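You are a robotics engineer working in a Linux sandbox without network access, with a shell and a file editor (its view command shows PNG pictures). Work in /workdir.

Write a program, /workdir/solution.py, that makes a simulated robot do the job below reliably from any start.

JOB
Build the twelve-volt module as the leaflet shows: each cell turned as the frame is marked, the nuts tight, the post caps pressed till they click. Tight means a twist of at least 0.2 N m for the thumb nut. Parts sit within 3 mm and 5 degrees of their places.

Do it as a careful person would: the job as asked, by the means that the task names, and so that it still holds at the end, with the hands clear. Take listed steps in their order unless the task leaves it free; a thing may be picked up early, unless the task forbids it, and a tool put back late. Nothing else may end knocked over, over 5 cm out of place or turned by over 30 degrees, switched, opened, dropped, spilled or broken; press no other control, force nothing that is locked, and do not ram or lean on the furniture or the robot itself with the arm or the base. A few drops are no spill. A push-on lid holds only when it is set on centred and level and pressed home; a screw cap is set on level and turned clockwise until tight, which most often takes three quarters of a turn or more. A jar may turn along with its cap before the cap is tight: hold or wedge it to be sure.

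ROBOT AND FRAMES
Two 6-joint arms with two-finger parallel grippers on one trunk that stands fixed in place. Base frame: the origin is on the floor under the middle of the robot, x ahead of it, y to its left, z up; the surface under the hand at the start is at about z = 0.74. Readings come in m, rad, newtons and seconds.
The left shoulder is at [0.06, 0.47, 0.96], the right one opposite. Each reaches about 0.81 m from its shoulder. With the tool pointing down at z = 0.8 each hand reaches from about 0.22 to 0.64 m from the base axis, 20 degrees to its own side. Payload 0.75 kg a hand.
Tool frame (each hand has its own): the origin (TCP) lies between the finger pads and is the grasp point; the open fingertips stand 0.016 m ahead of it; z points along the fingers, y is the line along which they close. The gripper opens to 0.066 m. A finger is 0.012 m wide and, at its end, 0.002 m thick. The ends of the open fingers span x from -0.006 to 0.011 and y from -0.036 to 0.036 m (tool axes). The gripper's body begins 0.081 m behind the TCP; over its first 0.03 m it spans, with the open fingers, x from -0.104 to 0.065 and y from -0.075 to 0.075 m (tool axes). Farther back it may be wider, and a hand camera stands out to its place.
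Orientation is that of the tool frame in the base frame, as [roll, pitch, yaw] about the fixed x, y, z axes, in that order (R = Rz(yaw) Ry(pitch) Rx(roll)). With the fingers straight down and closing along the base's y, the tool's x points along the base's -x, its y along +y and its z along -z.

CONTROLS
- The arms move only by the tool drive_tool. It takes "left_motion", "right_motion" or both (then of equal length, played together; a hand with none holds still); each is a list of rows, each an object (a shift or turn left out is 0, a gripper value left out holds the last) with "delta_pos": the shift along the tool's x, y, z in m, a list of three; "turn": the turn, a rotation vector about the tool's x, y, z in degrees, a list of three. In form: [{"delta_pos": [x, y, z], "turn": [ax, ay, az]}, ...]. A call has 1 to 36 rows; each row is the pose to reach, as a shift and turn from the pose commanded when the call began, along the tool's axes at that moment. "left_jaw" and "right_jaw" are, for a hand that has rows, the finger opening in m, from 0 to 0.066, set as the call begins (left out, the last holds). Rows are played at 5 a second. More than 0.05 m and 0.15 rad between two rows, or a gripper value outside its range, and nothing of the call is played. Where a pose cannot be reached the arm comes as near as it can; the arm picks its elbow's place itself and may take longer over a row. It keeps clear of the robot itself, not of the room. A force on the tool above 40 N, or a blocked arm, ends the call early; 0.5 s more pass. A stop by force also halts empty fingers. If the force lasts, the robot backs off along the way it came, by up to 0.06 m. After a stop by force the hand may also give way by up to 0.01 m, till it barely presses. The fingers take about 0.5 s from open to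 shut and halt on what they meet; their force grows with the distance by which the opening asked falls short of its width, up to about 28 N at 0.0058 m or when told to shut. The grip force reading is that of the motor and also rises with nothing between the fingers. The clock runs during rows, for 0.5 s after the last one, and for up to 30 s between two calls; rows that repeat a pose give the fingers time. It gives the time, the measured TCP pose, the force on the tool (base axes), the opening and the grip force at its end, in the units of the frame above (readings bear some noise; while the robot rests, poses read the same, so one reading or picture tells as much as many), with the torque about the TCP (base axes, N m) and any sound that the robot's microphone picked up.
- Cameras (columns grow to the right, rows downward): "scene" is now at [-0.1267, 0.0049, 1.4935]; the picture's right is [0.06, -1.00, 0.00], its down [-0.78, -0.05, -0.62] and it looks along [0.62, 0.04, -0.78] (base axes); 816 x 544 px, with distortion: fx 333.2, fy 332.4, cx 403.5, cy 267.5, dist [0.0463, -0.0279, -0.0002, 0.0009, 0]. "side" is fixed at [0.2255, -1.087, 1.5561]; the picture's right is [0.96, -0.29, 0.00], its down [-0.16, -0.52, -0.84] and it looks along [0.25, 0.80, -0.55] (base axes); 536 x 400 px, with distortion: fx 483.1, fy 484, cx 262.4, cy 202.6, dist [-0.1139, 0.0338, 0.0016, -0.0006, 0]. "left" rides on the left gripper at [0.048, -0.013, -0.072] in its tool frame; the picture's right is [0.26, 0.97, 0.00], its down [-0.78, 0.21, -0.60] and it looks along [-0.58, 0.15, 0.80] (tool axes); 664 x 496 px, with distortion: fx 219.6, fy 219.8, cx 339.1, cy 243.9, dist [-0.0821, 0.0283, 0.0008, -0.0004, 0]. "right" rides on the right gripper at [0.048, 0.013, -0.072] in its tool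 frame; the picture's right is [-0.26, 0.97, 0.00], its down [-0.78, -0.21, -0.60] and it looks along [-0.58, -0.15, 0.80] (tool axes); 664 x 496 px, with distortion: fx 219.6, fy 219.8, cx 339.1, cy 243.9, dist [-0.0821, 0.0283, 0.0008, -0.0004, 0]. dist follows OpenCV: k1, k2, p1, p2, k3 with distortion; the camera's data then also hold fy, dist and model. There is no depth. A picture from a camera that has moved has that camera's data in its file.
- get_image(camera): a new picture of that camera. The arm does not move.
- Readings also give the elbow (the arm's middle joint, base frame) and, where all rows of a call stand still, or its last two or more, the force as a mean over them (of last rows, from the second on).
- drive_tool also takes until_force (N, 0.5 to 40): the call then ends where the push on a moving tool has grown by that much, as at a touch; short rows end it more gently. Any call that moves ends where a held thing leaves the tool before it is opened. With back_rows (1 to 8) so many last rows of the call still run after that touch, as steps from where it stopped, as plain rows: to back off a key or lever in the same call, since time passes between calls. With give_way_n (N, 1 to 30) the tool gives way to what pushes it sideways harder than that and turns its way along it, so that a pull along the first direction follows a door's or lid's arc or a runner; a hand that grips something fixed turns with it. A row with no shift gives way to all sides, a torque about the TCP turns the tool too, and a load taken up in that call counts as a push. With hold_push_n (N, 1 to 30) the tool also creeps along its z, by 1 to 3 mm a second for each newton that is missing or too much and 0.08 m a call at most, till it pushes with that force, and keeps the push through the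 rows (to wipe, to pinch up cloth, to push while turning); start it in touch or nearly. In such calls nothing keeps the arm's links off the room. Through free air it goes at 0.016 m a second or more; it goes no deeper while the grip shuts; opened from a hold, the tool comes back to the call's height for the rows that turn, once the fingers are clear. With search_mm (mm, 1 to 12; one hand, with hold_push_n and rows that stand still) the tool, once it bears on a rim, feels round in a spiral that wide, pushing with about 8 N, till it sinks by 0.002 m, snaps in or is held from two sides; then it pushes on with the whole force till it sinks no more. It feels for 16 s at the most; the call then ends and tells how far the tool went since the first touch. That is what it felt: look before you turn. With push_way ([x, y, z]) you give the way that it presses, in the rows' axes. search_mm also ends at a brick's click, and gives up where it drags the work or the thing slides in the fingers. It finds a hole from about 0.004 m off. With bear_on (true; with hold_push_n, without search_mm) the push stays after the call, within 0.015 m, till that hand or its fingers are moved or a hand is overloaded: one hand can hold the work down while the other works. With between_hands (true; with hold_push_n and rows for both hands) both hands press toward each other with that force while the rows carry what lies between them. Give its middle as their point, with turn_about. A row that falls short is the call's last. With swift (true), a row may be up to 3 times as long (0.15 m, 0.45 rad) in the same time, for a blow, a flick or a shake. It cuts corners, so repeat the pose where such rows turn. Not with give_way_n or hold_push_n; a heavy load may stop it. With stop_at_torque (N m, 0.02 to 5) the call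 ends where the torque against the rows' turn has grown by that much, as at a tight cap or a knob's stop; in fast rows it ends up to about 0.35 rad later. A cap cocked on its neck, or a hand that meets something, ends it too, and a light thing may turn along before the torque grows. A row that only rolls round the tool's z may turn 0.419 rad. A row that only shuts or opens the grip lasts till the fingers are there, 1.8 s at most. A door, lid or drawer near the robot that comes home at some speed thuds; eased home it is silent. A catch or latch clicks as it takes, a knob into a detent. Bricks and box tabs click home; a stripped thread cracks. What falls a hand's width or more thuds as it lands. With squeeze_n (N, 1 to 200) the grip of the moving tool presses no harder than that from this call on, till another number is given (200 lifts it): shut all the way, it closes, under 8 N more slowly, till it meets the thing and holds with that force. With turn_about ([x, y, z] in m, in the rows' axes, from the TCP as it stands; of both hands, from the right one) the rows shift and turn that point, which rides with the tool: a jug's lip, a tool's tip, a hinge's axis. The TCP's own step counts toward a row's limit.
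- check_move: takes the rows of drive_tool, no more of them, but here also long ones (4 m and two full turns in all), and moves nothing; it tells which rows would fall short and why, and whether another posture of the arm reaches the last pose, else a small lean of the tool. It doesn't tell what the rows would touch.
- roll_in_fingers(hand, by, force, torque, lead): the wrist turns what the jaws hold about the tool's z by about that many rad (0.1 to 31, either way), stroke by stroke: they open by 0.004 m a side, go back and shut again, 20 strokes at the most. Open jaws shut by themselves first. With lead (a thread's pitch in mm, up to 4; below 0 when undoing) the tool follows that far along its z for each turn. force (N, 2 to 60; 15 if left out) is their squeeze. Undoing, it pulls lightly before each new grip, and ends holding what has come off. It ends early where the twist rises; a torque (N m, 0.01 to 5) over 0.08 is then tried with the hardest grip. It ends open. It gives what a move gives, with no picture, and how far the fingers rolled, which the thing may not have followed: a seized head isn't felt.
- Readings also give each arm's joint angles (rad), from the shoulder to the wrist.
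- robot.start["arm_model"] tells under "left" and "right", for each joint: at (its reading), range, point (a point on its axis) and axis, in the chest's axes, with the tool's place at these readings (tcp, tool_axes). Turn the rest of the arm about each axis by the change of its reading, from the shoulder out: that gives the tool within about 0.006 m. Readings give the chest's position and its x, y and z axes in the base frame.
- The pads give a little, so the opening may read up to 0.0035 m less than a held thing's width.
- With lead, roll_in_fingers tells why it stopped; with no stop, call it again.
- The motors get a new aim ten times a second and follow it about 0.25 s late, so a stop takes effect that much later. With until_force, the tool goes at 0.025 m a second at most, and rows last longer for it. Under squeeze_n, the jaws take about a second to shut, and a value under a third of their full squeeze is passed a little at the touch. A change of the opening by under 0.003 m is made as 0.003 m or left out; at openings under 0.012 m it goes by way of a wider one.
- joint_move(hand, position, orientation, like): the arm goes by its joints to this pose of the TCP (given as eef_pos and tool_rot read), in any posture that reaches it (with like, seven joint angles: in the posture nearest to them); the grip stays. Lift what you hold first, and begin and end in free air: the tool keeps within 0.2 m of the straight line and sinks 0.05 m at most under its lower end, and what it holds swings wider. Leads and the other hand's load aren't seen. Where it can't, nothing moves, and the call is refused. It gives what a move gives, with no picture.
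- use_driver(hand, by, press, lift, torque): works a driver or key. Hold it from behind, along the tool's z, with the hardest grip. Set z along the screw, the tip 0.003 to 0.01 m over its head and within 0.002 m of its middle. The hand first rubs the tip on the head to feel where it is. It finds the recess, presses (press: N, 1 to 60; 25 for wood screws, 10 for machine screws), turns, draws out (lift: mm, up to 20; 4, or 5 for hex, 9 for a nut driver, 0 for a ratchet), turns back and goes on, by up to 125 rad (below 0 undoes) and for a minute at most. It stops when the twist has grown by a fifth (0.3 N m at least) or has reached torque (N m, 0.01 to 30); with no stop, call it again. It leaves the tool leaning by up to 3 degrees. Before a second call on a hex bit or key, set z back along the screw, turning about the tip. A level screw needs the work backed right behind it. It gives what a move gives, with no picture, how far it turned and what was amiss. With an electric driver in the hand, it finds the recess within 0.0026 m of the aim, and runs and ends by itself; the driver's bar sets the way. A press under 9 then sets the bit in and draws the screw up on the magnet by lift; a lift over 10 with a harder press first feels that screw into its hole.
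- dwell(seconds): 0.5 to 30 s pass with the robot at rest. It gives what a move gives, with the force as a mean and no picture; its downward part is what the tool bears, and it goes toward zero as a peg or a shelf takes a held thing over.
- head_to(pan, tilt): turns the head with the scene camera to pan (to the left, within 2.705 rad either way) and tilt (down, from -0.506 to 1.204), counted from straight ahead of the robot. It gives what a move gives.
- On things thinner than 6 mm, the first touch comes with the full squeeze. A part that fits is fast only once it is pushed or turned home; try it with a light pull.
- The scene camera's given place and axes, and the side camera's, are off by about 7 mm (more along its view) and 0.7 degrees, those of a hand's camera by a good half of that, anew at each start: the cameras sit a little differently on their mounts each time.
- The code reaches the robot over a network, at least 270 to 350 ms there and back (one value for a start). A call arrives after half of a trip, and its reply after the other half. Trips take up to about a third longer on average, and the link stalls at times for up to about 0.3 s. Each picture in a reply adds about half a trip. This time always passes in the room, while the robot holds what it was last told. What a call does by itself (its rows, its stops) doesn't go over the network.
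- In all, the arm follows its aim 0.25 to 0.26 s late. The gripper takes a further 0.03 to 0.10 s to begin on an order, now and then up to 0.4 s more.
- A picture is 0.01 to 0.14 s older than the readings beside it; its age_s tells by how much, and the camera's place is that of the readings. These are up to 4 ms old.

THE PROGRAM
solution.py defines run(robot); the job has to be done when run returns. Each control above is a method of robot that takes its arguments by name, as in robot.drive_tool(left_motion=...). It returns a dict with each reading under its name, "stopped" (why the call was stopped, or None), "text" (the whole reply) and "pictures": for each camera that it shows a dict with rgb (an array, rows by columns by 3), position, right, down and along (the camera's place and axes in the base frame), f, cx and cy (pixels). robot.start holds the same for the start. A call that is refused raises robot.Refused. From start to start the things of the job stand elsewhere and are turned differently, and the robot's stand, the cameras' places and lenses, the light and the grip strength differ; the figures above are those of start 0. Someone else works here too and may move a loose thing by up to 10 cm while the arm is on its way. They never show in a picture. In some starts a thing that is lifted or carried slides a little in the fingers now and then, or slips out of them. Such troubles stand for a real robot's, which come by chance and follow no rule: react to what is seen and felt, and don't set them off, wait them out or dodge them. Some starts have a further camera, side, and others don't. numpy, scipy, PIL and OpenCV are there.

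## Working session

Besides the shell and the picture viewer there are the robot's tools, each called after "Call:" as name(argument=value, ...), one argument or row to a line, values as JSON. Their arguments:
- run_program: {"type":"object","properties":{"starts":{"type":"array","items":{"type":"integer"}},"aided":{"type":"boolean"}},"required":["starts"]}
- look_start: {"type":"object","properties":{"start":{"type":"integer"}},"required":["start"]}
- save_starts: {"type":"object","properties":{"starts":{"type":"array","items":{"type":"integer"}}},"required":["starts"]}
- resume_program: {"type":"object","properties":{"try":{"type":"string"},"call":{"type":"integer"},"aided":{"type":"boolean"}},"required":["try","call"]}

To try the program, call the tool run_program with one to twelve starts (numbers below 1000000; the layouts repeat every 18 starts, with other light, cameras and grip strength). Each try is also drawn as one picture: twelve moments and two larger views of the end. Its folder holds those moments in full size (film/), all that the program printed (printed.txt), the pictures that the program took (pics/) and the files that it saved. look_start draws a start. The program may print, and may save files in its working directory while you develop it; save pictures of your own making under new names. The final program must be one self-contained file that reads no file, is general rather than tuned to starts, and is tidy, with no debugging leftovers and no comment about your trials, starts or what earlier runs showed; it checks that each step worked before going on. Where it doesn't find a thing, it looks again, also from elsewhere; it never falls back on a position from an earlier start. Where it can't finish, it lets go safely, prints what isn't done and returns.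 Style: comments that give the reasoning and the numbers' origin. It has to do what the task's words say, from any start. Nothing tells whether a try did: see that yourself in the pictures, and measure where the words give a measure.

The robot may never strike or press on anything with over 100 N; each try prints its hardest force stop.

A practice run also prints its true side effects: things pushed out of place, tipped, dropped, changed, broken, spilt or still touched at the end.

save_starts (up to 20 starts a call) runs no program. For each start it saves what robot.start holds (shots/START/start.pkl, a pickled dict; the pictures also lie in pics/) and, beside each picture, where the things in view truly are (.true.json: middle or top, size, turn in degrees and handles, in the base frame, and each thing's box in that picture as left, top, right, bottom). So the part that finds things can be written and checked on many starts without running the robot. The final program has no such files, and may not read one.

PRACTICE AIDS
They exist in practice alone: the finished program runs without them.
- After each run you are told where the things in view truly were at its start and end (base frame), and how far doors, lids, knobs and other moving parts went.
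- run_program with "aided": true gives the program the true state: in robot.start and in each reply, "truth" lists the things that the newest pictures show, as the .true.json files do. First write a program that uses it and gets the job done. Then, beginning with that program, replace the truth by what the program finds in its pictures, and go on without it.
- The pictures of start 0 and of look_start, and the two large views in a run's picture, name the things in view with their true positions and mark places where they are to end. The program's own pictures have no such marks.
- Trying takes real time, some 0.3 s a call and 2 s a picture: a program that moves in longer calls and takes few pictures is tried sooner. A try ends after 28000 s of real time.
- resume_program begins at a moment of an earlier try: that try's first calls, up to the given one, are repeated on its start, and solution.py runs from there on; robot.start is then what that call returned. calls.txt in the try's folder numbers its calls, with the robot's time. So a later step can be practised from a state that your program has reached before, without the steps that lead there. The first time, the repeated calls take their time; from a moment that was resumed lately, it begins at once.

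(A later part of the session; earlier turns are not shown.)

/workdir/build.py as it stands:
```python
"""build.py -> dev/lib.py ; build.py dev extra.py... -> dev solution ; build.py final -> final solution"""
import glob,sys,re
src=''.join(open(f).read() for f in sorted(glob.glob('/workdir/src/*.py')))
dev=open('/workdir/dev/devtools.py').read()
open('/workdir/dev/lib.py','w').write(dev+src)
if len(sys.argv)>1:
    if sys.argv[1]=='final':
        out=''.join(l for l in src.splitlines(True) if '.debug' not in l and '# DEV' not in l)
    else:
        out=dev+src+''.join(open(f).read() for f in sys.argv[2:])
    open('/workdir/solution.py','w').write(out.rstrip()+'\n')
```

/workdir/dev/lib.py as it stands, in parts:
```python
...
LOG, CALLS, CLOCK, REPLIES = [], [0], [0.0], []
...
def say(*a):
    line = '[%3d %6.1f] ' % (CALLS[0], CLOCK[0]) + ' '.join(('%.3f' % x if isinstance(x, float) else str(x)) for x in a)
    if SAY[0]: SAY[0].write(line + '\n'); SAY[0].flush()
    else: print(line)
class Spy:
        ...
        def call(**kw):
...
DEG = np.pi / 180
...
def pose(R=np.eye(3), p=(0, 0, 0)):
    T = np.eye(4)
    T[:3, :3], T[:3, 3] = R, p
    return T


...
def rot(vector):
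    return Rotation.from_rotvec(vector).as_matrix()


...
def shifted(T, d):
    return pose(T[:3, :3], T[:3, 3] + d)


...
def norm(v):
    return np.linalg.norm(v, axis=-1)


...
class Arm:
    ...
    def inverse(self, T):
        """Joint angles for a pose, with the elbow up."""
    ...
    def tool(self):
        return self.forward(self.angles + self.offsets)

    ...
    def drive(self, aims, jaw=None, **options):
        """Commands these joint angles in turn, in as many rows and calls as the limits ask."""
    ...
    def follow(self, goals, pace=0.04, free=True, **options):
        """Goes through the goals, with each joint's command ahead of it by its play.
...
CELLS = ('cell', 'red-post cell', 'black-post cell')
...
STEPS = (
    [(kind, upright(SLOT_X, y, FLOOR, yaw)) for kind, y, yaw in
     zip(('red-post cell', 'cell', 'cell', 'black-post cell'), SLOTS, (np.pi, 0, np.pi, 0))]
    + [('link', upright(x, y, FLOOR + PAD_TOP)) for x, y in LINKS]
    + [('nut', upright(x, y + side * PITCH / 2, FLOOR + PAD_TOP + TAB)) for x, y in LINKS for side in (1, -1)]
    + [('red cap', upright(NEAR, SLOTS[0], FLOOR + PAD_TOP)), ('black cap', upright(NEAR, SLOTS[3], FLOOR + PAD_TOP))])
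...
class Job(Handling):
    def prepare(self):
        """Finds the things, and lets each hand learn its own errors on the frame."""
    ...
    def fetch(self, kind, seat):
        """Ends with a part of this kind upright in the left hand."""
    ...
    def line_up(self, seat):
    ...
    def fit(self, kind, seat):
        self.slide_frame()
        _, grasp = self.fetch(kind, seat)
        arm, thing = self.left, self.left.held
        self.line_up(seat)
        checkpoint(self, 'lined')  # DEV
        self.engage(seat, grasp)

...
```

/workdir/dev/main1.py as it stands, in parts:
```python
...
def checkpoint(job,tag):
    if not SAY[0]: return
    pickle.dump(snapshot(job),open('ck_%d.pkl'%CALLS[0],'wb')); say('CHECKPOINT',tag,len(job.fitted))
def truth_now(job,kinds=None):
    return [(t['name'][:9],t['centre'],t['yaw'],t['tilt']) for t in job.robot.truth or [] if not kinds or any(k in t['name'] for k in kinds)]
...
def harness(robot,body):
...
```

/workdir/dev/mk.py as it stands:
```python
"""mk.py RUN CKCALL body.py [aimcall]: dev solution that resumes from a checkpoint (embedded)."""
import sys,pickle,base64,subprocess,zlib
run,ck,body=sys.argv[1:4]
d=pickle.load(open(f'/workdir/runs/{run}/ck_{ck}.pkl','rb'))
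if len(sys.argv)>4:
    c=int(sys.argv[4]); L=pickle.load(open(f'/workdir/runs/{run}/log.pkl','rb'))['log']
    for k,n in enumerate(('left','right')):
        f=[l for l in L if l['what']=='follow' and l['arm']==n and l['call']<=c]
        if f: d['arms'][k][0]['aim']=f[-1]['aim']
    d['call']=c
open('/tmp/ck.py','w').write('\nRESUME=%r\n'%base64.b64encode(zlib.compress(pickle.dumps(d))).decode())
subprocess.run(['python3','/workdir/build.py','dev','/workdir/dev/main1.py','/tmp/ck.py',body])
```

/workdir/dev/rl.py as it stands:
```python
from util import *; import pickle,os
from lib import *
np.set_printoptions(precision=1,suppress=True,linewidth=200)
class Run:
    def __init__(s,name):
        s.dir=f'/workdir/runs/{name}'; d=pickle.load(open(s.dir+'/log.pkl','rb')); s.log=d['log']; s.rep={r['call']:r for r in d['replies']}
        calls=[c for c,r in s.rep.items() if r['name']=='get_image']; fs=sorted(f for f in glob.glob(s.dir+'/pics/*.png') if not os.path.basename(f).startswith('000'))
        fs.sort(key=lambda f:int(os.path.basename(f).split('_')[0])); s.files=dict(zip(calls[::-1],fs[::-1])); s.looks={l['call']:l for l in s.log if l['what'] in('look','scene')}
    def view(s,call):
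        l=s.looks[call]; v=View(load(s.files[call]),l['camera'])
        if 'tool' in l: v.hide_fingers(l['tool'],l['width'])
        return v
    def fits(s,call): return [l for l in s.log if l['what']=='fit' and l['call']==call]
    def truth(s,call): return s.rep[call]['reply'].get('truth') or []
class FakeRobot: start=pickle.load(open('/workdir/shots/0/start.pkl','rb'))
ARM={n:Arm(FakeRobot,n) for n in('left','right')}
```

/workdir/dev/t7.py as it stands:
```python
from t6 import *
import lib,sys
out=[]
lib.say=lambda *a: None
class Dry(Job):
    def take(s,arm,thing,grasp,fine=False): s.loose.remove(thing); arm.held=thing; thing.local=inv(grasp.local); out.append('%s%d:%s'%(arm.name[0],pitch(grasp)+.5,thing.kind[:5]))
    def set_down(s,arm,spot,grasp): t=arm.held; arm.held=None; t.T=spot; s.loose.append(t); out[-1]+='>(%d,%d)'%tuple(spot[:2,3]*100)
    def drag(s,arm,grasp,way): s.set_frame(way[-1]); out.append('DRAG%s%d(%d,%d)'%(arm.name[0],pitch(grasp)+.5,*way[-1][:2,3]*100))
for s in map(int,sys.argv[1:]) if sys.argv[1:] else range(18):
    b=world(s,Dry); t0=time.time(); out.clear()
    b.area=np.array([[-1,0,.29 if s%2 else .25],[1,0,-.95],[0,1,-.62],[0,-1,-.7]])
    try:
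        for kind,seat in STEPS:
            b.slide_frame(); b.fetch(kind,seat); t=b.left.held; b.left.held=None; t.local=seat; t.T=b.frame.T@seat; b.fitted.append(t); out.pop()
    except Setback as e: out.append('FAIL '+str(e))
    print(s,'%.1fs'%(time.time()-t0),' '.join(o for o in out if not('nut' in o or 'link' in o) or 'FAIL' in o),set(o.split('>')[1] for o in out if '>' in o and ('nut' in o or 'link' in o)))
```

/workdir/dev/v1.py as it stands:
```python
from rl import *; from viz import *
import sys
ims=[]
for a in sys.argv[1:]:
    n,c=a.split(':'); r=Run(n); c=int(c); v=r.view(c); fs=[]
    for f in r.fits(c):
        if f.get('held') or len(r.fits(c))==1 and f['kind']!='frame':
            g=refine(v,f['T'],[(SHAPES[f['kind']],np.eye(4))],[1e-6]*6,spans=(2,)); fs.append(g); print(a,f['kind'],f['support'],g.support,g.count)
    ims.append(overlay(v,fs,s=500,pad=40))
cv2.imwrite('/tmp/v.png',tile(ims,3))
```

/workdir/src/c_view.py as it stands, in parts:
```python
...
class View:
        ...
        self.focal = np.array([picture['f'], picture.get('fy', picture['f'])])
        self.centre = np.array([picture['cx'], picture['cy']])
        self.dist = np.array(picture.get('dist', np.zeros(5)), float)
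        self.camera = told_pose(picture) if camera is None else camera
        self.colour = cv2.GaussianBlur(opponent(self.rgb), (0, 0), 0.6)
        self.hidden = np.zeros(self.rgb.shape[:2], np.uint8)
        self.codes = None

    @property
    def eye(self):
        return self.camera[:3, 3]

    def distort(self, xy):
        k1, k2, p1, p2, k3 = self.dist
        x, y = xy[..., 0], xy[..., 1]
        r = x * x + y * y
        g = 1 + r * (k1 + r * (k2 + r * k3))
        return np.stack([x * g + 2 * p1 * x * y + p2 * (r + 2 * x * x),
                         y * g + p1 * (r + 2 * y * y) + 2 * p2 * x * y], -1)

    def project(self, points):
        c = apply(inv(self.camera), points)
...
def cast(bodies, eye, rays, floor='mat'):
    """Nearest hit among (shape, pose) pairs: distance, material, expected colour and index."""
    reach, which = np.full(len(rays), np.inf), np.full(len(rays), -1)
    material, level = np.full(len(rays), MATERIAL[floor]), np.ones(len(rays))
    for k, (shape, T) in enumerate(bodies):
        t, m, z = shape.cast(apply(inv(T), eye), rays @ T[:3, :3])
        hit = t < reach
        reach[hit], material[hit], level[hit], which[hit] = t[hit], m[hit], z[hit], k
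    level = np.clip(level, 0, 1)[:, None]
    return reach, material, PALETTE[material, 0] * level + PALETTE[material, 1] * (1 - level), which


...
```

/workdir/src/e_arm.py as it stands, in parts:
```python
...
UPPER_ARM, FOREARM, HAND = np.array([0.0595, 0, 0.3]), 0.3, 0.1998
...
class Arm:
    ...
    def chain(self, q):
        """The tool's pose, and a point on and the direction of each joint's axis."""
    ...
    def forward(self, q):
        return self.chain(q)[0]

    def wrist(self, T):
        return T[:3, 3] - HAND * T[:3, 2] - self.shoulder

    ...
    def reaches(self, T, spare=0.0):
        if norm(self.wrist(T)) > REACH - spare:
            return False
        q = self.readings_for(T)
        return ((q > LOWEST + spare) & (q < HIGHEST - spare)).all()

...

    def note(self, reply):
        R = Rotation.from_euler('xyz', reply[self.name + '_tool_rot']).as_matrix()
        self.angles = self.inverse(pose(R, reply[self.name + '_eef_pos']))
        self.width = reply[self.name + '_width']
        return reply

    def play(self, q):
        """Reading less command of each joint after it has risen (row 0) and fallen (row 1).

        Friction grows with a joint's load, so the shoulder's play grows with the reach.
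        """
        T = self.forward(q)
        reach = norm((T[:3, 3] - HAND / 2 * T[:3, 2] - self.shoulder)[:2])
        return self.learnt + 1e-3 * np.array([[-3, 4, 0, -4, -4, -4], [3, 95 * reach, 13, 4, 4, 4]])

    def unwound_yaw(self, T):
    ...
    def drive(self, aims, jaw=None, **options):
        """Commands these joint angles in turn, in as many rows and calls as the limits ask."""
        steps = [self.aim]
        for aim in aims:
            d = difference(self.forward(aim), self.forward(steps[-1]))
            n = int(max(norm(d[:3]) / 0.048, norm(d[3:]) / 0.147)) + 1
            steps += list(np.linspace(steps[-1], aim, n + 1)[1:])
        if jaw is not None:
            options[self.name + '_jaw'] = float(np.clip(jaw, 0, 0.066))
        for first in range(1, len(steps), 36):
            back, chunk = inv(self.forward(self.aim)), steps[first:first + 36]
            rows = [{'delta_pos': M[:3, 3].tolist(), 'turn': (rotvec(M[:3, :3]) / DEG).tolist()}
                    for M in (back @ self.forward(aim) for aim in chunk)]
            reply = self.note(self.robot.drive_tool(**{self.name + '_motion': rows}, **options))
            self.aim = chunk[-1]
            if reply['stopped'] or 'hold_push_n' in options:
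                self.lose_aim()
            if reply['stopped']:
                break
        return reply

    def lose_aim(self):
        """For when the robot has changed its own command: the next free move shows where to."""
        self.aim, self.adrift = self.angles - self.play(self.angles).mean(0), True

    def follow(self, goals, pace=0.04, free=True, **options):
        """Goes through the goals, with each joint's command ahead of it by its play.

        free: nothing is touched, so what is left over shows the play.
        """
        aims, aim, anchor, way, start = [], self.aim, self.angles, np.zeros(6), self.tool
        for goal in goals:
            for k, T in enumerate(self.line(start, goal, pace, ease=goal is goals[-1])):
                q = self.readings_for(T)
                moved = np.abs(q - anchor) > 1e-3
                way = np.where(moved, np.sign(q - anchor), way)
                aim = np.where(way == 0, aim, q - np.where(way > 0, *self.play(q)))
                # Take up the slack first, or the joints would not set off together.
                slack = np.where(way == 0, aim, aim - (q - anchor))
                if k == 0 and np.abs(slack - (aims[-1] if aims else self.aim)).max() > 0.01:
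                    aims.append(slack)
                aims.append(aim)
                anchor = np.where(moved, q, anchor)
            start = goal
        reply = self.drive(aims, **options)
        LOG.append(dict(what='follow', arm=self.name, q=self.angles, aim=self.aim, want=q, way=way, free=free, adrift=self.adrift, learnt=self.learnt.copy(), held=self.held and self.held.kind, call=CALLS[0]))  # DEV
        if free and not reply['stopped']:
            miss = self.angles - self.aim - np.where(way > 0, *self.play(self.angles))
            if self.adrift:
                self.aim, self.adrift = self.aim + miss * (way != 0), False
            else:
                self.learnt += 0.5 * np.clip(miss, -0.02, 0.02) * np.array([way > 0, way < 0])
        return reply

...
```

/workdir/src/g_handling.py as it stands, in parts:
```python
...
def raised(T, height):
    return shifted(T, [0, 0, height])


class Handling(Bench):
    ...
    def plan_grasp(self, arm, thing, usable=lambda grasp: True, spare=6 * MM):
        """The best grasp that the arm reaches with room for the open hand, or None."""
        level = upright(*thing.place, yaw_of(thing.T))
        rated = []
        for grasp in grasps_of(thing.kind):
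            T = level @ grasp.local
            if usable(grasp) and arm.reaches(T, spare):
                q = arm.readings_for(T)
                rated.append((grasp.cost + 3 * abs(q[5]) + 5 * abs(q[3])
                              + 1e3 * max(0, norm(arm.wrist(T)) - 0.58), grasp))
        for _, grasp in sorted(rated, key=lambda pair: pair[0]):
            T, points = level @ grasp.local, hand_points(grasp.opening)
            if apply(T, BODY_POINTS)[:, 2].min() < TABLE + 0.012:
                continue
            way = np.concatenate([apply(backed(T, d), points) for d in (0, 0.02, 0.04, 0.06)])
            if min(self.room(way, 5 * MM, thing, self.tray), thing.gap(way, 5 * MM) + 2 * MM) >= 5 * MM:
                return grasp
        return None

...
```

View /tmp/v.png

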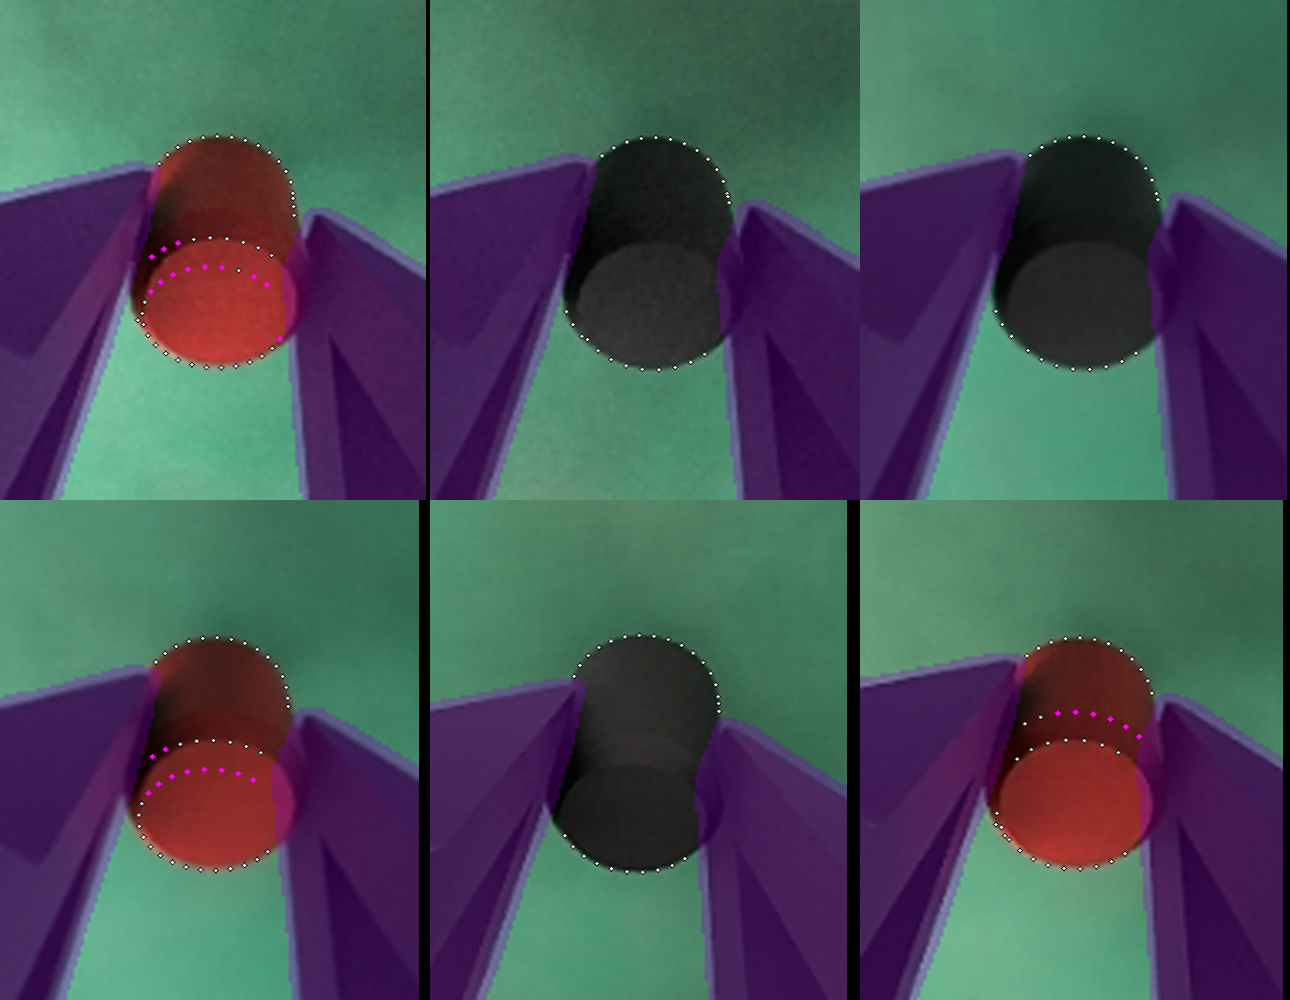

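```bash
cd /workdir; python3 - <<'E'
import re
def sub(f,a,b):
    s=open(f).read(); assert s.count(a)==1,(f,a,s.count(a)); open(f,'w').write(s.replace(a,b))
sub('src/c_view.py',"    level = np.clip(level, 0, 1)[:, None]\n","    level = np.where(level > 0.55, level, 0)[:, None]     # a steep face is lit like an upright one\n")
f='src/e_arm.py'
sub(f,'''        Friction grows with a joint's load, so the shoulder's play grows with the reach.
        """
        T = self.forward(q)
        reach = norm((T[:3, 3] - HAND / 2 * T[:3, 2] - self.shoulder)[:2])
        return self.learnt + 1e-3 * np.array([[-3, 4, 0, -4, -4, -4], [3, 95 * reach, 13, 4, 4, 4]])
''','''        Sag and friction grow with a joint's load: with the hand's lever on it, and with a cell's
        weight. The factors (mrad, and mrad per metre) are fitted to the joints' readings.
        """
        T, points, _ = self.chain(q)
        out = np.array([np.cos(q[0]), np.sin(q[0]), 0])
        shoulder, elbow = (T[:3, 3] - HAND / 2 * T[:3, 2] - points[1:3]) @ out
        rising = [-2.4, (26 + 20 * self.laden) * shoulder - 8, (9 * self.laden - 7) * elbow, -2.6, -3.3, -3.2]
        falling = [2.4, (74 + 37 * self.laden) * shoulder + 8, (12 * self.laden + 51) * elbow, 2.6, 4.7, 3.2]
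        return self.learnt + 1e-3 * np.array([rising, falling])
''')
sub(f,'''    def note(self, reply):''','''    @property
    def laden(self):
        """Only the cells weigh enough to matter."""
        return self.held is not None and 'cell' in self.held.kind

    def note(self, reply):''')
sub(f,'''            n = int(max(norm(d[:3]) / 0.048, norm(d[3:]) / 0.147)) + 1
            steps +=''','''            # A nearly straight arm has to go slowly: its joints' drag would read as a force
            # along it, great enough to stop the call.
            stride = (min(aim[2], steps[-1][2]) - 0.2) * (0.04 if self.laden else 0.07)
            n = int(max(norm(d[:3]) / 0.048, norm(d[3:]) / 0.147, *np.abs(aim - steps[-1])[1:3] / stride)) + 1
            steps +=''')
sub(f,'''            if reply['stopped'] or 'hold_push_n' in options:
                self.lose_aim()
            if reply['stopped']:
                break
''','''            if reply['stopped']:
                self.aim, self.adrift = self.angles, True
                break
            if 'hold_push_n' in options:
                self.lose_aim()
''')
sub(f,'''        aims, aim, anchor, way, start = [], self.aim, self.angles, np.zeros(6), self.tool
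''','''        aims, aim, anchor, way, start = [], self.aim, self.angles, np.zeros(6), self.tool
        pace = min(pace, 0.02) if self.laden else pace
''')
sub(f,'''            if self.adrift:
                self.aim, self.adrift = self.aim + miss * (way != 0), False
            else:
                self.learnt += 0.5 * np.clip(miss, -0.02, 0.02) * np.array([way > 0, way < 0])
''','''            if not self.adrift:
                # Each call ends a millimetre or so off at random, so only a share is trusted.
                miss = 0.2 * np.clip(miss, -0.015, 0.015)
                self.learnt += miss * np.array([way > 0, way < 0])
            self.aim, self.adrift = self.aim + miss * (way != 0), False
            LOG[-1]['fix'] = miss * (way != 0)  # DEV
''')
f='src/g_handling.py'
sub(f,'''            if usable(grasp) and arm.reaches(T, spare):
''','''            # A cell is too heavy to be lifted over the others with the arm at full stretch.
            if thing.kind in CELLS and norm(arm.wrist(raised(T, 0.13))) > 0.583 - spare:
                continue
            if usable(grasp) and arm.reaches(T, spare):
''')
E
python3 build.py; cd dev; python3 t7.py; python3 v1.py 009_start5:49 009_start0:38 009_start1:38
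```

```text
0 3.4s l0:red c>(32,36) l0:black>(36,40) DRAGl30(39,17) l40:red-p>(48,36) l10:cell>(56,30) l35:black>(58,40) {'(32,-1)'}
1 2.8s l0:red c>(32,36) l10:black>(36,40) DRAGl45(40,16) l15:red-p>(48,36) l10:cell>(56,30) l10:cell>(58,38) {'(32,-1)'}
2 5.4s l10:cell>(54,30) l15:red c>(32,36) l35:black>(36,40) DRAGr25(36,5) DRAGl0(36,17) l55:red-p>(58,38) l55:black>(56,30) {'(32,-1)'}
3 3.6s l0:cell>(56,30) l0:red c>(32,36) l0:black>(36,40) DRAGl20(43,16) l65:red-p>(46,36) l20:cell>(58,36) l10:black>(58,48) {'(32,-1)'}
4 3.2s l0:red c>(32,36) l0:black>(36,32) DRAGl20(54,7) DRAGl25(43,17) l30:red-p>(58,38) l10:cell>(56,30) l40:cell>(58,36) l30:black>(58,42) {'(32,-1)'}
5 1.6s l0:red c>(32,36) l0:black>(36,40) DRAGl10(42,17) l15:cell>(58,44) {'(40,36)', '(32,-1)', '(32,30)'}
6 9.7s l45:red-p>(58,42) l0:cell>(32,22) l0:red c>(32,36) l0:black>(28,40) DRAGl25(51,1) DRAGl35(45,18) l25:cell>(58,42) l10:black>(58,36) {'(32,-1)'}
7 3.8s l0:cell>(44,36) l0:red c>(32,34) l10:black>(32,40) DRAGl25(45,17) l35:red-p>(58,44) l35:cell>(58,44) {'(32,-1)'}
8 8.2s l10:red-p>(30,12) l0:black>(54,32) l10:red c>(32,36) l10:black>(36,40) DRAGr0(43,-3) DRAGl25(42,16) l20:cell>(58,38) l40:cell>(58,40) {'(32,-1)'}
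9 3.0s l30:red c>(32,36) l0:black>(36,40) DRAGr45(40,8) DRAGl0(39,17) l25:red-p>(56,40) l10:cell>(54,26) l35:black>(58,42) {'(32,-1)'}
10 4.3s l35:red c>(32,36) l15:black>(36,40) DRAGr15(36,5) DRAGl0(36,16) l55:red-p>(44,36) l35:cell>(52,22) {'(32,-1)'}
11 6.3s l0:cell>(52,34) l0:black>(42,38) l15:red c>(32,36) l0:black>(32,30) DRAGr30(45,0) DRAGl10(40,17) l50:red-p>(58,42) l30:cell>(56,30) {'(32,-1)'}
12 3.7s l0:red c>(32,36) l0:black>(36,40) DRAGl30(40,16) l10:red-p>(54,26) l35:cell>(56,30) {'(32,-1)'}
13 3.2s l15:red-p>(54,40) l0:black>(32,36) l0:red c>(36,40) DRAGl30(43,16) l10:cell>(56,32) l20:cell>(58,44) {'(32,-1)', '(32,30)'}
14 3.7s l0:red c>(32,36) l10:black>(36,40) DRAGl35(43,16) l30:red-p>(48,34) l10:cell>(50,36) l10:cell>(58,36) l15:black>(58,48) {'(32,-1)'}
15 2.7s l0:red c>(32,36) l0:black>(36,40) DRAGl20(52,3) DRAGl30(43,17) l20:red-p>(50,38) l10:cell>(58,38) l10:cell>(56,30) {'(32,-1)'}
16 4.8s l0:red c>(32,36) l10:black>(36,40) DRAGl30(53,2) DRAGl30(36,16) l10:cell>(58,38) l15:cell>(56,30) l15:black>(58,48) {'(32,-1)'}
17 6.2s l0:cell>(46,36) l0:red c>(32,36) r0:black>(32,-1) l0:black>(32,42) DRAGr45(39,8) DRAGl0(39,16) l50:red-p>(58,42) l25:black>(58,36) {'(32,-1)'}
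009_start5:49 red cap 0.76 0.7857142857142857 42
009_start0:38 red cap 0.7777777777777778 0.7837837837837838 37
009_start1:38 red cap 0.85 1.0 32
```

```bash
cd /workdir; cat > dev/exp2.py <<'E'
def body(job):
    job.prepare(); checkpoint(job,'prepared')
    for kind,seat in STEPS[:7]:
        for attempt in range(3):
            try:
                job.fit(kind,seat); break
            except Moved as e:
                say('MOVED',e)
                if job.left.held: raise
        say('truth',truth_now(job,[kind[-4:],'frame'])); checkpoint(job,'step')
    kind,seat=STEPS[7]; job.fetch(kind,seat); job.line_up(seat); checkpoint(job,'lined')
def run(robot): harness(robot,body)
E
python3 build.py dev dev/main1.py dev/exp2.py
```

```text
(no output)
```

Call:
run_program(
  starts=[0,1,3,5],
  aided=true,
)

```text
start 0: the program ran to its end; ended at 138 s after 72 calls; force stops 0; side effects: wj prism is still touched; picture: runs/011_start0/film.png
truly, at the start (base frame, m): module frame middle [0.538, 0.013, 0.762], turned -97.0 degrees; red-post cell middle [0.657, 0.208, 0.793], turned -78.0 degrees; two-stud cell middle [0.573, 0.277, 0.79], turned 82.0 degrees; two-stud cell middle [0.585, 0.367, 0.79], turned -96.0 degrees; black-post cell middle [0.719, 0.408, 0.793], turned -74.0 degrees; sleeved copper link middle [0.649, -0.275, 0.747], turned -112.0 degrees; sleeved copper link middle [0.625, -0.39, 0.747], turned -76.0 degrees; sleeved copper link middle [0.438, -0.364, 0.747], turned -71.0 degrees; thumb nut middle [0.522, -0.168, 0.753], turned -89.0 degrees; thumb nut middle [0.522, -0.218, 0.753], turned -89.0 degrees; thumb nut middle [0.523, -0.268, 0.753], turned -89.0 degrees; thumb nut middle [0.574, -0.168, 0.753],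 turned -89.0 degrees; thumb nut middle [0.574, -0.218, 0.753], turned -89.0 degrees; thumb nut middle [0.575, -0.268, 0.753], turned -89.0 degrees; red post cap middle [0.403, 0.116, 0.753], turned -88.0 degrees; black post cap middle [0.39, 0.047, 0.753], turned -106.0 degrees
truly, at the end (base frame, m): module frame middle [0.397, 0.171, 0.762], turned -98.0 degrees; red-post cell middle [0.648, 0.213, 0.795], turned -78.0 degrees; two-stud cell middle [0.573, 0.277, 0.79], turned 82.0 degrees; two-stud cell middle [0.585, 0.367, 0.79], turned -96.0 degrees; black-post cell middle [0.719, 0.408, 0.793], turned -74.0 degrees; sleeved copper link middle [0.649, -0.275, 0.747], turned -112.0 degrees; sleeved copper link middle [0.625, -0.39, 0.747], turned -76.0 degrees; sleeved copper link middle [0.438, -0.364, 0.747], turned -71.0 degrees; thumb nut middle [0.522, -0.168, 0.753], turned -89.0 degrees; thumb nut middle [0.522, -0.218, 0.753], turned -89.0 degrees; thumb nut middle [0.523, -0.268, 0.753], turned -89.0 degrees; thumb nut middle [0.574, -0.168, 0.753], turned -89.0 degrees; thumb nut middle [0.574, -0.218, 0.753], turned -89.0 degrees; thumb nut middle [0.575, -0.268, 0.753], turned -89.0 degrees; red post cap middle [0.321, 0.36, 0.753], turned -59.0 degrees; black post cap middle [0.36, 0.4, 0.753], turned -76.0 degrees
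FAILED Setback('the left arm stopped: stopped in row 7 (left hand): the arm was blocked; the commanded pose is now the measured one') 137.8 72

start 1: the program ran to its end; ended at 141 s after 66 calls; force stops 0; side effects: none; picture: runs/011_start1/film.png
truly, at the start (base frame, m): module frame middle [0.551, 0.003, 0.762], turned -91.0 degrees; red-post cell middle [0.565, 0.214, 0.793], turned -55.0 degrees; two-stud cell middle [0.584, 0.308, 0.79], turned 84.0 degrees; two-stud cell middle [0.62, 0.371, 0.79], turned -100.0 degrees; black-post cell middle [0.591, 0.453, 0.793], turned -91.0 degrees; sleeved copper link middle [0.656, -0.387, 0.747], turned -99.0 degrees; sleeved copper link middle [0.61, -0.242, 0.747], turned -90.0 degrees; sleeved copper link middle [0.417, -0.374, 0.747], turned -81.0 degrees; thumb nut middle [0.492, -0.172, 0.753], turned -97.0 degrees; thumb nut middle [0.486, -0.222, 0.753], turned -97.0 degrees; thumb nut middle [0.48, -0.272, 0.753], turned -97.0 degrees; thumb nut middle [0.543, -0.179, 0.753], turned -97.0 degrees; thumb nut middle [0.537, -0.228, 0.753], turned -97.0 degrees; thumb nut middle [0.531, -0.278, 0.753], turned -97.0 degrees; red post cap middle [0.424, 0.053, 0.753], turned -86.0 degrees; black post cap middle [0.387, -0.029, 0.753], turned -102.0 degrees
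truly, at the end (base frame, m): module frame middle [0.426, 0.161, 0.762], turned -94.0 degrees; red-post cell middle [0.565, 0.214, 0.793], turned -55.0 degrees; two-stud cell middle [0.584, 0.308, 0.79], turned 84.0 degrees; two-stud cell middle [0.62, 0.371, 0.79], turned -100.0 degrees; black-post cell middle [0.591, 0.453, 0.793], turned -91.0 degrees; sleeved copper link middle [0.656, -0.387, 0.747], turned -99.0 degrees; sleeved copper link middle [0.61, -0.242, 0.747], turned -90.0 degrees; sleeved copper link middle [0.417, -0.374, 0.747], turned -81.0 degrees; thumb nut middle [0.492, -0.172, 0.753], turned -97.0 degrees; thumb nut middle [0.486, -0.222, 0.753], turned -97.0 degrees; thumb nut middle [0.48, -0.272, 0.753], turned -97.0 degrees; thumb nut middle [0.543, -0.179, 0.753], turned -97.0 degrees; thumb nut middle [0.537, -0.228, 0.753], turned -97.0 degrees; thumb nut middle [0.531, -0.278, 0.753], turned -97.0 degrees; red post cap middle [0.32, 0.36, 0.753], turned -60.0 degrees; black post cap middle [0.357, 0.402, 0.753], turned 16.0 degrees
FAILED Setback('neither hand gets at the red-post cell') 140.4 66

start 3: the program ran to its end; ended at 149 s after 72 calls; force stops 1, the hardest at 40 N; side effects: wj prism is still touched; picture: runs/011_start3/film.png
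truly, at the start (base frame, m): module frame middle [0.519, 0.04, 0.762], turned -90.0 degrees; red-post cell middle [0.684, 0.122, 0.793], turned -81.0 degrees; two-stud cell middle [0.52, 0.276, 0.79], turned 72.0 degrees; two-stud cell middle [0.643, 0.348, 0.79], turned -127.0 degrees; black-post cell middle [0.623, 0.479, 0.793], turned -68.0 degrees; sleeved copper link middle [0.713, -0.28, 0.747], turned -68.0 degrees; sleeved copper link middle [0.641, -0.26, 0.747], turned -85.0 degrees; sleeved copper link middle [0.613, -0.363, 0.747], turned -76.0 degrees; thumb nut middle [0.462, -0.17, 0.753], turned -71.0 degrees; thumb nut middle [0.478, -0.218, 0.753], turned -71.0 degrees; thumb nut middle [0.494, -0.265, 0.753], turned -71.0 degrees; thumb nut middle [0.511, -0.154, 0.753], turned -71.0 degrees; thumb nut middle [0.527, -0.201, 0.753], turned -71.0 degrees; thumb nut middle [0.543, -0.248, 0.753], turned -71.0 degrees; red post cap middle [0.402, 0.094, 0.753], turned -92.0 degrees; black post cap middle [0.417, 0.004, 0.753], turned -88.0 degrees
truly, at the end (base frame, m): module frame middle [0.378, 0.166, 0.762], turned -91.0 degrees; red-post cell middle [0.681, 0.123, 0.794], turned -81.0 degrees; two-stud cell middle [0.52, 0.276, 0.79], turned 72.0 degrees; two-stud cell middle [0.643, 0.348, 0.79], turned -127.0 degrees; black-post cell middle [0.623, 0.479, 0.793], turned -68.0 degrees; sleeved copper link middle [0.713, -0.28, 0.747], turned -68.0 degrees; sleeved copper link middle [0.641, -0.26, 0.747], turned -85.0 degrees; sleeved copper link middle [0.613, -0.363, 0.747], turned -76.0 degrees; thumb nut middle [0.462, -0.17, 0.753], turned -71.0 degrees; thumb nut middle [0.478, -0.218, 0.753], turned -71.0 degrees; thumb nut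 middle [0.494, -0.265, 0.753], turned -71.0 degrees; thumb nut middle [0.511, -0.154, 0.753], turned -71.0 degrees; thumb nut middle [0.527, -0.201, 0.753], turned -71.0 degrees; thumb nut middle [0.543, -0.248, 0.753], turned -71.0 degrees; red post cap middle [0.318, 0.361, 0.753], turned -77.0 degrees; black post cap middle [0.358, 0.402, 0.753], turned -44.0 degrees
FAILED Setback('the left arm stopped: stopped in row 7 (left hand): the force on the tool passed its limit at 40 N (the readings are from after the stop); the commanded pose is now the measured one') 149.2 72

start 5: the program ran to its end; ended at 207 s after 110 calls; force stops 1, the hardest at 40 N; side effects: wj prism is still touched; picture: runs/011_start5/film.png
truly, at the start (base frame, m): module frame middle [0.554, 0.14, 0.762], turned -105.0 degrees; red-post cell middle [0.54, 0.314, 0.793], turned -85.0 degrees; two-stud cell middle [0.587, 0.389, 0.79], turned 108.0 degrees; two-stud cell middle [0.646, 0.472, 0.79], turned -88.0 degrees; black-post cell middle [0.485, 0.485, 0.793], turned -93.0 degrees; sleeved copper link middle [0.627, -0.154, 0.747], turned -72.0 degrees; sleeved copper link middle [0.636, -0.255, 0.747], turned -93.0 degrees; sleeved copper link middle [0.396, -0.178, 0.747], turned -52.0 degrees; thumb nut middle [0.495, -0.048, 0.753], turned -87.0 degrees; thumb nut middle [0.497, -0.098, 0.753], turned -87.0 degrees; thumb nut middle [0.5, -0.148, 0.753], turned -87.0 degrees; thumb nut middle [0.547, -0.046, 0.753], turned -87.0 degrees; thumb nut middle [0.549, -0.096, 0.753], turned -87.0 degrees; thumb nut middle [0.552, -0.146, 0.753], turned -87.0 degrees; red post cap middle [0.425, 0.022, 0.753], turned -78.0 degrees; black post cap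 middle [0.395, 0.158, 0.753], turned -64.0 degrees
truly, at the end (base frame, m): module frame middle [0.462, 0.17, 0.762], turned -103.0 degrees; red-post cell middle [0.484, 0.236, 0.802], turned -103.0 degrees; two-stud cell middle [0.474, 0.191, 0.799], turned 77.0 degrees; two-stud cell middle [0.631, 0.469, 0.79], turned -85.0 degrees; black-post cell middle [0.485, 0.485, 0.793], turned -93.0 degrees; sleeved copper link middle [0.627, -0.154, 0.747], turned -72.0 degrees; sleeved copper link middle [0.636, -0.255, 0.747], turned -93.0 degrees; sleeved copper link middle [0.396, -0.178, 0.747], turned -52.0 degrees; thumb nut middle [0.495, -0.048, 0.753], turned -87.0 degrees; thumb nut middle [0.497, -0.098, 0.753], turned -87.0 degrees; thumb nut middle [0.5, -0.148, 0.753], turned -87.0 degrees; thumb nut middle [0.547, -0.046, 0.753], turned -87.0 degrees; thumb nut middle [0.549, -0.096, 0.753], turned -87.0 degrees; thumb nut middle [0.552, -0.146, 0.753], turned -87.0 degrees; red post cap middle [0.322, 0.296, 0.753], turned -48.0 degrees; black post cap middle [0.322, 0.357, 0.753], turned -49.0 degrees
FAILED Setback('the left arm stopped: stopped in row 8 (left hand): the force on the tool passed its limit at 40 N (the readings are from after the stop); the commanded pose is now the measured one') 207.0 110
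```

```bash
cd /workdir/dev; cat > an3.py <<'E'
from rl import *
import sys
for name in sys.argv[1:]:
    r=Run(name); last=max(r.rep); calls=(last-1,last)
    for c in calls:
        e=r.rep[c]; rep=e['reply']; A=ARM['left']; A.note(rep)
        print(name,c,e['name'],rep['time'],'pos',np.array(rep['left_eef_pos'])*1e3,'F',rep['left_force'],'M',rep['left_moment'],'q',A.angles*1e3,'R %.3f'%norm(A.wrist(A.tool)),rep['left_width'])
        if e['name']=='drive_tool' and len(e['kw']['left_motion'])>2:
            f=[l for l in r.log if l['what']=='follow' and l['call']<c][-1]; T0=A.forward(f['aim']); print('   aim0',f['aim']*1e3)
            for x in e['kw']['left_motion'][:10]:
                T=T0@pose(rot(np.array(x['turn'])*DEG),x['delta_pos']); print('    row',T[:3,3]*1e3,A.inverse(T)*1e3,'R %.3f'%norm(A.wrist(T)))
E
python3 an3.py 011_start0 011_start3 011_start5; grep -v seen ../runs/011_start5/say.txt | tail -62 | cut -c1-200 | head -45
```

```text
011_start0 71 drive_tool 135.6 pos [651.2 198.5 823.4] F [-14.5, 8.3, 3.1] M [0.11, -0.11, 0.03] q [ -571.1   918.9  1067.4   743.8   739.3 -1177.5] R 0.549 0.0338
011_start0 72 drive_tool 137.8 pos [642.7 204.1 825. ] F [3.1, -2.2, -1.1] M [-0.07, 0.01, 0.1] q [ -570.3   916.1  1038.4   663.7   829.4 -1077.9] R 0.553 0.0338
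   aim0 [ -569.    905.6  1063.7   746.9   730.3 -1182.4]
    row [658.9 194.9 856.2] [ -569.    874.9  1056.5   744.4   736.4 -1178. ] R 0.551
    row [662.1 193.3 878.6] [ -569.    844.2  1049.3   742.    742.4 -1173.6] R 0.552
    row [660.7 194.4 897.9] [ -568.9   812.2  1043.    715.8   771.7 -1137.7] R 0.552
    row [659.3 195.5 917.3] [ -568.9   783.   1031.1   690.3   803.6 -1101.7] R 0.554
    row [657.9 196.5 936.8] [ -568.9   756.8  1013.7   665.8   838.2 -1065.8] R 0.556
    row [656.5 197.7 956.1] [ -568.9   733.8   990.4   642.4   875.6 -1030.1] R 0.559
    row [655.1 198.8 975.5] [-568.9  714.2  961.   620.2  915.8 -994.7] R 0.562
    row [654.4 199.4 985.2] [-568.9  706.4  942.9  609.7  937.5 -977. ] R 0.564
    row [653.6 200.  994.8] [-568.9  698.5  924.8  599.2  959.1 -959.4] R 0.566
    row [ 652.9  200.5 1004.5] [-568.9  692.8  902.9  589.4  982.5 -941.8] R 0.568
011_start3 71 drive_tool 146.9 pos [666.2 117.7 818.6] F [-14.9, 13.2, 6.3] M [-0.08, 0.2, -0.15] q [ -732.9  1171.9   817.1  1374.7   823.2 -1763.9] R 0.577 0.0337
011_start3 72 drive_tool 149.2 pos [662.5 119.5 818.9] F [-4.2, 4.5, -0.1] M [0.01, 0.06, 0.0] q [ -733.3  1152.8   838.8  1340.7   825.  -1734.9] R 0.575 0.0337
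   aim0 [ -731.4  1160.5   808.4  1371.3   822.1 -1761.1]
    row [670.7 114.9 844. ] [ -731.4  1138.1   810.4  1370.8   823.1 -1760. ] R 0.577
    row [672.2 113.7 858.7] [ -731.4  1115.6   812.4  1370.4   824.1 -1759. ] R 0.577
    row [673.4 112.7 873.5] [ -731.4  1093.2   814.4  1369.9   825.1 -1758. ] R 0.577
    row [672.9 113.2 883. ] [ -731.4  1072.    823.5  1358.5   827.8 -1741.6] R 0.576
    row [672.2 113.8 892.6] [ -731.4  1050.9   832.6  1347.1   830.4 -1725.2] R 0.575
    row [671.7 114.3 902.1] [ -731.4  1031.4   838.1  1334.2   833.7 -1706.5] R 0.575
    row [671.  114.8 911.6] [ -731.5  1011.9   843.6  1321.3   837.1 -1687.8] R 0.574
    row [670.4 115.3 921.1] [ -731.5   994.1   845.7  1307.1   841.3 -1667. ] R 0.574
    row [669.8 115.9 930.6] [ -731.5   976.2   847.9  1292.8   845.5 -1646.2] R 0.574
    row [670.2 115.5 944.2] [ -731.5   960.1   836.8  1277.4   850.6 -1623.5] R 0.575
011_start5 109 drive_tool 204.6 pos [644.2 472.1 824.3] F [-5.7, -1.2, 5.1] M [-0.03, -0.33, -0.07] q [  -1.4  787.5 1166.5   18.2  927.5 -131.7] R 0.536 0.0338
011_start5 110 drive_tool 207.0 pos [629.3 468.  824.4] F [-16.9, -0.3, -4.4] M [0.03, -0.25, -0.05] q [ -15.1  771.5 1187.3   39.8  982.8 -210.9] R 0.533 0.0339
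   aim0 [   1.7  782.6 1166.6   17.9  922.1 -131.8]
    row [652.  473.8 849.8] [   1.6  749.8 1156.8   17.9  926.2 -131.8] R 0.537
    row [657.2 473.8 872.5] [   1.6  716.9 1147.    17.9  930.4 -131.8] R 0.539
    row [655.9 473.9 887.5] [   1.6  695.5 1134.2   17.9  964.6 -131.8] R 0.540
    row [654.7 473.9 902.6] [   1.6  675.8 1118.1   17.8 1000.1 -125.5] R 0.543
    row [651.8 471.8 896. ] [  -3.3  677.6 1135.2   22.4  991.7 -134.7] R 0.540
    row [646.3 468.7 895.6] [ -12.7  659.2 1169.    37.1  980.  -190.7] R 0.536
    row [640.7 465.7 895.2] [ -22.1  640.8 1202.8   51.7  968.4 -246.8] R 0.531
    row [635.  462.8 894.8] [ -31.4  622.4 1236.6   66.4  956.8 -302.9] R 0.526
    row [629.4 459.7 894.1] [ -41.3  606.5 1266.8   81.9  947.9 -360.6] R 0.521
    row [623.8 456.8 893.4] [ -51.3  590.6 1296.9   97.3  939.  -418.3] R 0.516
[ 85  162.5]    direct cell 0.871 147 [ 0.22  0.27 -0.42  0.07 -0.34  0.05]
[ 88  167.6]    at grasp cell [ 0.05  0.42  0.22  0.13 -0.13 -0.19]
[ 89  169.1]    shut 0.034 22.000
[ 92  180.5]    direct frame 0.964 334 [-0.15 -0.15  0.    0.01 -0.03  0.  ]
[ 92  180.5]    held cell 0.909 132 [-0.63 -0.19  0.22  0.1  -0.16 -0.22]
[ 92  180.5]    line up [-0.41 -1.45 22.58 -0.28 -0.24 -0.03]
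[ 94  182.6]    direct frame 0.921 343 [-0.14  0.1  -0.   -0.06  0.    0.01]
[ 94  182.6]    held cell 0.924 132 [-0.32 -0.28  0.17  0.18 -0.18 -0.04]
[ 94  182.6]    line up [-0.08 -0.17 -0.39 -0.3  -0.24  0.48]
[ 94  182.6] CHECKPOINT lined 1
[ 95  185.5]    down 0.016 [-5.6, 3.0, 4.1] 0.034
[ 99  189.3]    direct frame 0.841 536 [ 0.    0.3  -0.13 -0.06  0.04  0.01]
[ 99  189.3]    learn left [ 0.    0.   -0.17  0.1  -0.2   0.  ] 0.452
[ 99  189.3] truth [('module fr', [0.462, 0.17, 0.762], -103.0, 0), ('red-post ', [0.484, 0.236, 0.802], -103.0, 0), ('two-stud ', [0.474, 0.191, 0.799], 77.0, 0), ('two-stud ', [0.646, 0.472, 0.79], 
[ 99  189.3] CHECKPOINT step 2
[ 99  189.3] bring cell left 15 [644.12 474.28 740.01] -> [580. 440. 740.]
[101  193.2]    direct cell 0.667 213 [ 3.84 -0.55  0.58  0.04 -0.02  1.36]
[101  193.2]    spot 0.030 0.820 0.673 214 [ 3.88 -0.56  0.56  0.03 -0.04  1.37]
[101  193.2]    spot 0.030 0.370 0.269 175 [-19.    -1.8    1.16  -0.09  -0.28   1.45]
[101  193.2]    spot 0.140 0.820 0.673 214 [ 3.88 -0.56  0.56  0.03 -0.04  1.37]
[101  193.2]    spot 0.140 0.370 0.269 175 [-19.    -1.8    1.16  -0.09  -0.28   1.45]
[101  193.2]    spot 0.140 0.330 0.765 85 [ -60.     -3.66    0.38   -0.16   -0.21 -177.76]
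[101  193.2] MOVED the cell stands elsewhere
[101  193.2] take cell [584.12 470.62 740.39]
[103  196.3]    direct cell 0.473 150 [ 0.69  0.84 -1.53  0.14 -0.2  -0.43]
[103  196.3]    spot 0.030 0.184 0.331 236 [27.2   0.87  0.96 -0.53 -0.25 -0.98]
[103  196.3]    spot 0.030 0.166 0.363 212 [ 0.64  0.66 -1.41 -0.77 -0.23 -2.45]
[103  196.3]    spot 0.140 0.791 0.845 193 [ 64.03   3.33   0.01  -0.27   0.11 178.99]
[103  196.3] MOVED the cell stands elsewhere
[103  196.3] bring cell left 15 [648.15 473.95 740.39] -> [580. 440. 740.]
[105  199.0]    direct cell 0.742 194 [-0.11 -0.3   0.02 -0.05  0.21  0.14]
[107  201.0]    direct cell 0.740 192 [ 0.01  0.27  0.31 -0.08 -0.15 -0.07]
[108  203.1]    at grasp cell [-0.59 -0.14  0.87 -0.22  0.15  0.32]
[109  204.6]    shut 0.034 22.100
[110  207.0] STOPPED drive_tool stopped in row 8 (left hand): the force on the tool passed its limit at 40 N (the readings are from after the stop); the commanded pose is now the measured one
[110  207.0] TEXT drive_tool stops so far: 1, the hardest at 40 N | stopped in row 8 (left hand): the force on the tool passed its limit at 40 N (the readings are from after the stop); the commanded p
[110  207.0] Traceback (most recent call last):
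  File "solution.py", line 1652, in harness
    body(job); print('ended well at',CLOCK[0],CALLS[0])
    ~~~~^^^^^
  File "solution.py", line 1661, in body
    job.fit(kind,seat); break
    ~~~~~~~^^^^^^^^^^^
  File "solution.py", line 1606, in fit
    _, grasp = self.fetch(kind, seat)
```

```bash
cd /workdir; cat > dev/exp3.py <<'E'
def body(job):
    A=job.left; T0=A.tool; u=(T0[:3,3]-A.shoulder)*[1,1,0]; u/=norm(u)
    def show(tag,r):
        T,P,_=A.chain(A.angles); say(tag,'dz %.1f rt %.3f rw %.3f'%((A.tool[2,3]-T0[2,3])*1e3,(T[:3,3]-A.shoulder)@u,(P[3]-A.shoulder)@u),'play',(A.angles-A.aim)*1e3,r['left_force'],r['left_moment'])
    for back in (0,.02,.04,.06,.08):
        r=A.follow([shifted(T0,-back*u)],pace=.01,free=False); show('drag %.2f'%back,r)
        q=A.angles.copy(); base=A.aim.copy()
        for d in (50,70,90,110,130):
            aim=base.copy(); aim[1]=q[1]-d*1e-3
            r=A.drive([aim,aim,aim]); show('   lift %d'%d,r)
            if r['stopped']: break
        aim=base.copy(); aim[1]=q[1]-.02; r=A.drive([aim,aim]); show('   relax',r)
def run(robot): harness(robot,body)
E
ls runs/011_start5; python3 dev/mk.py 011_start5 99 dev/exp3.py 109
```

```text
calls.txt
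ck_31.pkl
ck_76.pkl
ck_81.pkl
ck_94.pkl
ck_99.pkl
film
film.png
log.pkl
pics
printed.txt
say.txt
solution.py
```

Call:
resume_program(
  try="011_start5",
  call=109,
  aided=true,
)

```text
start 5: the program ran to its end; ended at 257 s after 35 calls; force stops 0; side effects: wj prism is still touched; picture: runs/012_start5/film.png
truly, at the start (base frame, m): module frame middle [0.554, 0.14, 0.762], turned -105.0 degrees; red-post cell middle [0.54, 0.314, 0.793], turned -85.0 degrees; two-stud cell middle [0.587, 0.389, 0.79], turned 108.0 degrees; two-stud cell middle [0.646, 0.472, 0.79], turned -88.0 degrees; black-post cell middle [0.485, 0.485, 0.793], turned -93.0 degrees; sleeved copper link middle [0.627, -0.154, 0.747], turned -72.0 degrees; sleeved copper link middle [0.636, -0.255, 0.747], turned -93.0 degrees; sleeved copper link middle [0.396, -0.178, 0.747], turned -52.0 degrees; thumb nut middle [0.495, -0.048, 0.753], turned -87.0 degrees; thumb nut middle [0.497, -0.098, 0.753], turned -87.0 degrees; thumb nut middle [0.5, -0.148, 0.753], turned -87.0 degrees; thumb nut middle [0.547, -0.046, 0.753], turned -87.0 degrees; thumb nut middle [0.549, -0.096, 0.753], turned -87.0 degrees; thumb nut middle [0.552, -0.146, 0.753], turned -87.0 degrees; red post cap middle [0.425, 0.022, 0.753], turned -78.0 degrees; black post cap middle [0.395, 0.158, 0.753], turned -64.0 degrees
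truly, at the end (base frame, m): module frame middle [0.462, 0.17, 0.762], turned -103.0 degrees; red-post cell middle [0.484, 0.236, 0.802], turned -103.0 degrees; two-stud cell middle [0.474, 0.191, 0.799], turned 77.0 degrees; two-stud cell middle [0.565, 0.472, 0.79], turned -88.0 degrees; black-post cell middle [0.465, 0.485, 0.793], turned -91.0 degrees; sleeved copper link middle [0.627, -0.154, 0.747], turned -72.0 degrees; sleeved copper link middle [0.636, -0.255, 0.747], turned -93.0 degrees; sleeved copper link middle [0.396, -0.178, 0.747], turned -52.0 degrees; thumb nut middle [0.495, -0.048, 0.753], turned -87.0 degrees; thumb nut middle [0.497, -0.098, 0.753], turned -87.0 degrees; thumb nut middle [0.5, -0.148, 0.753], turned -87.0 degrees; thumb nut middle [0.547, -0.046, 0.753], turned -87.0 degrees; thumb nut middle [0.549, -0.096, 0.753], turned -87.0 degrees; thumb nut middle [0.552, -0.146, 0.753], turned -87.0 degrees; red post cap middle [0.322, 0.296, 0.753], turned -48.0 degrees; black post cap middle [0.322, 0.357, 0.753], turned -49.0 degrees
ended well at 256.8 144
```

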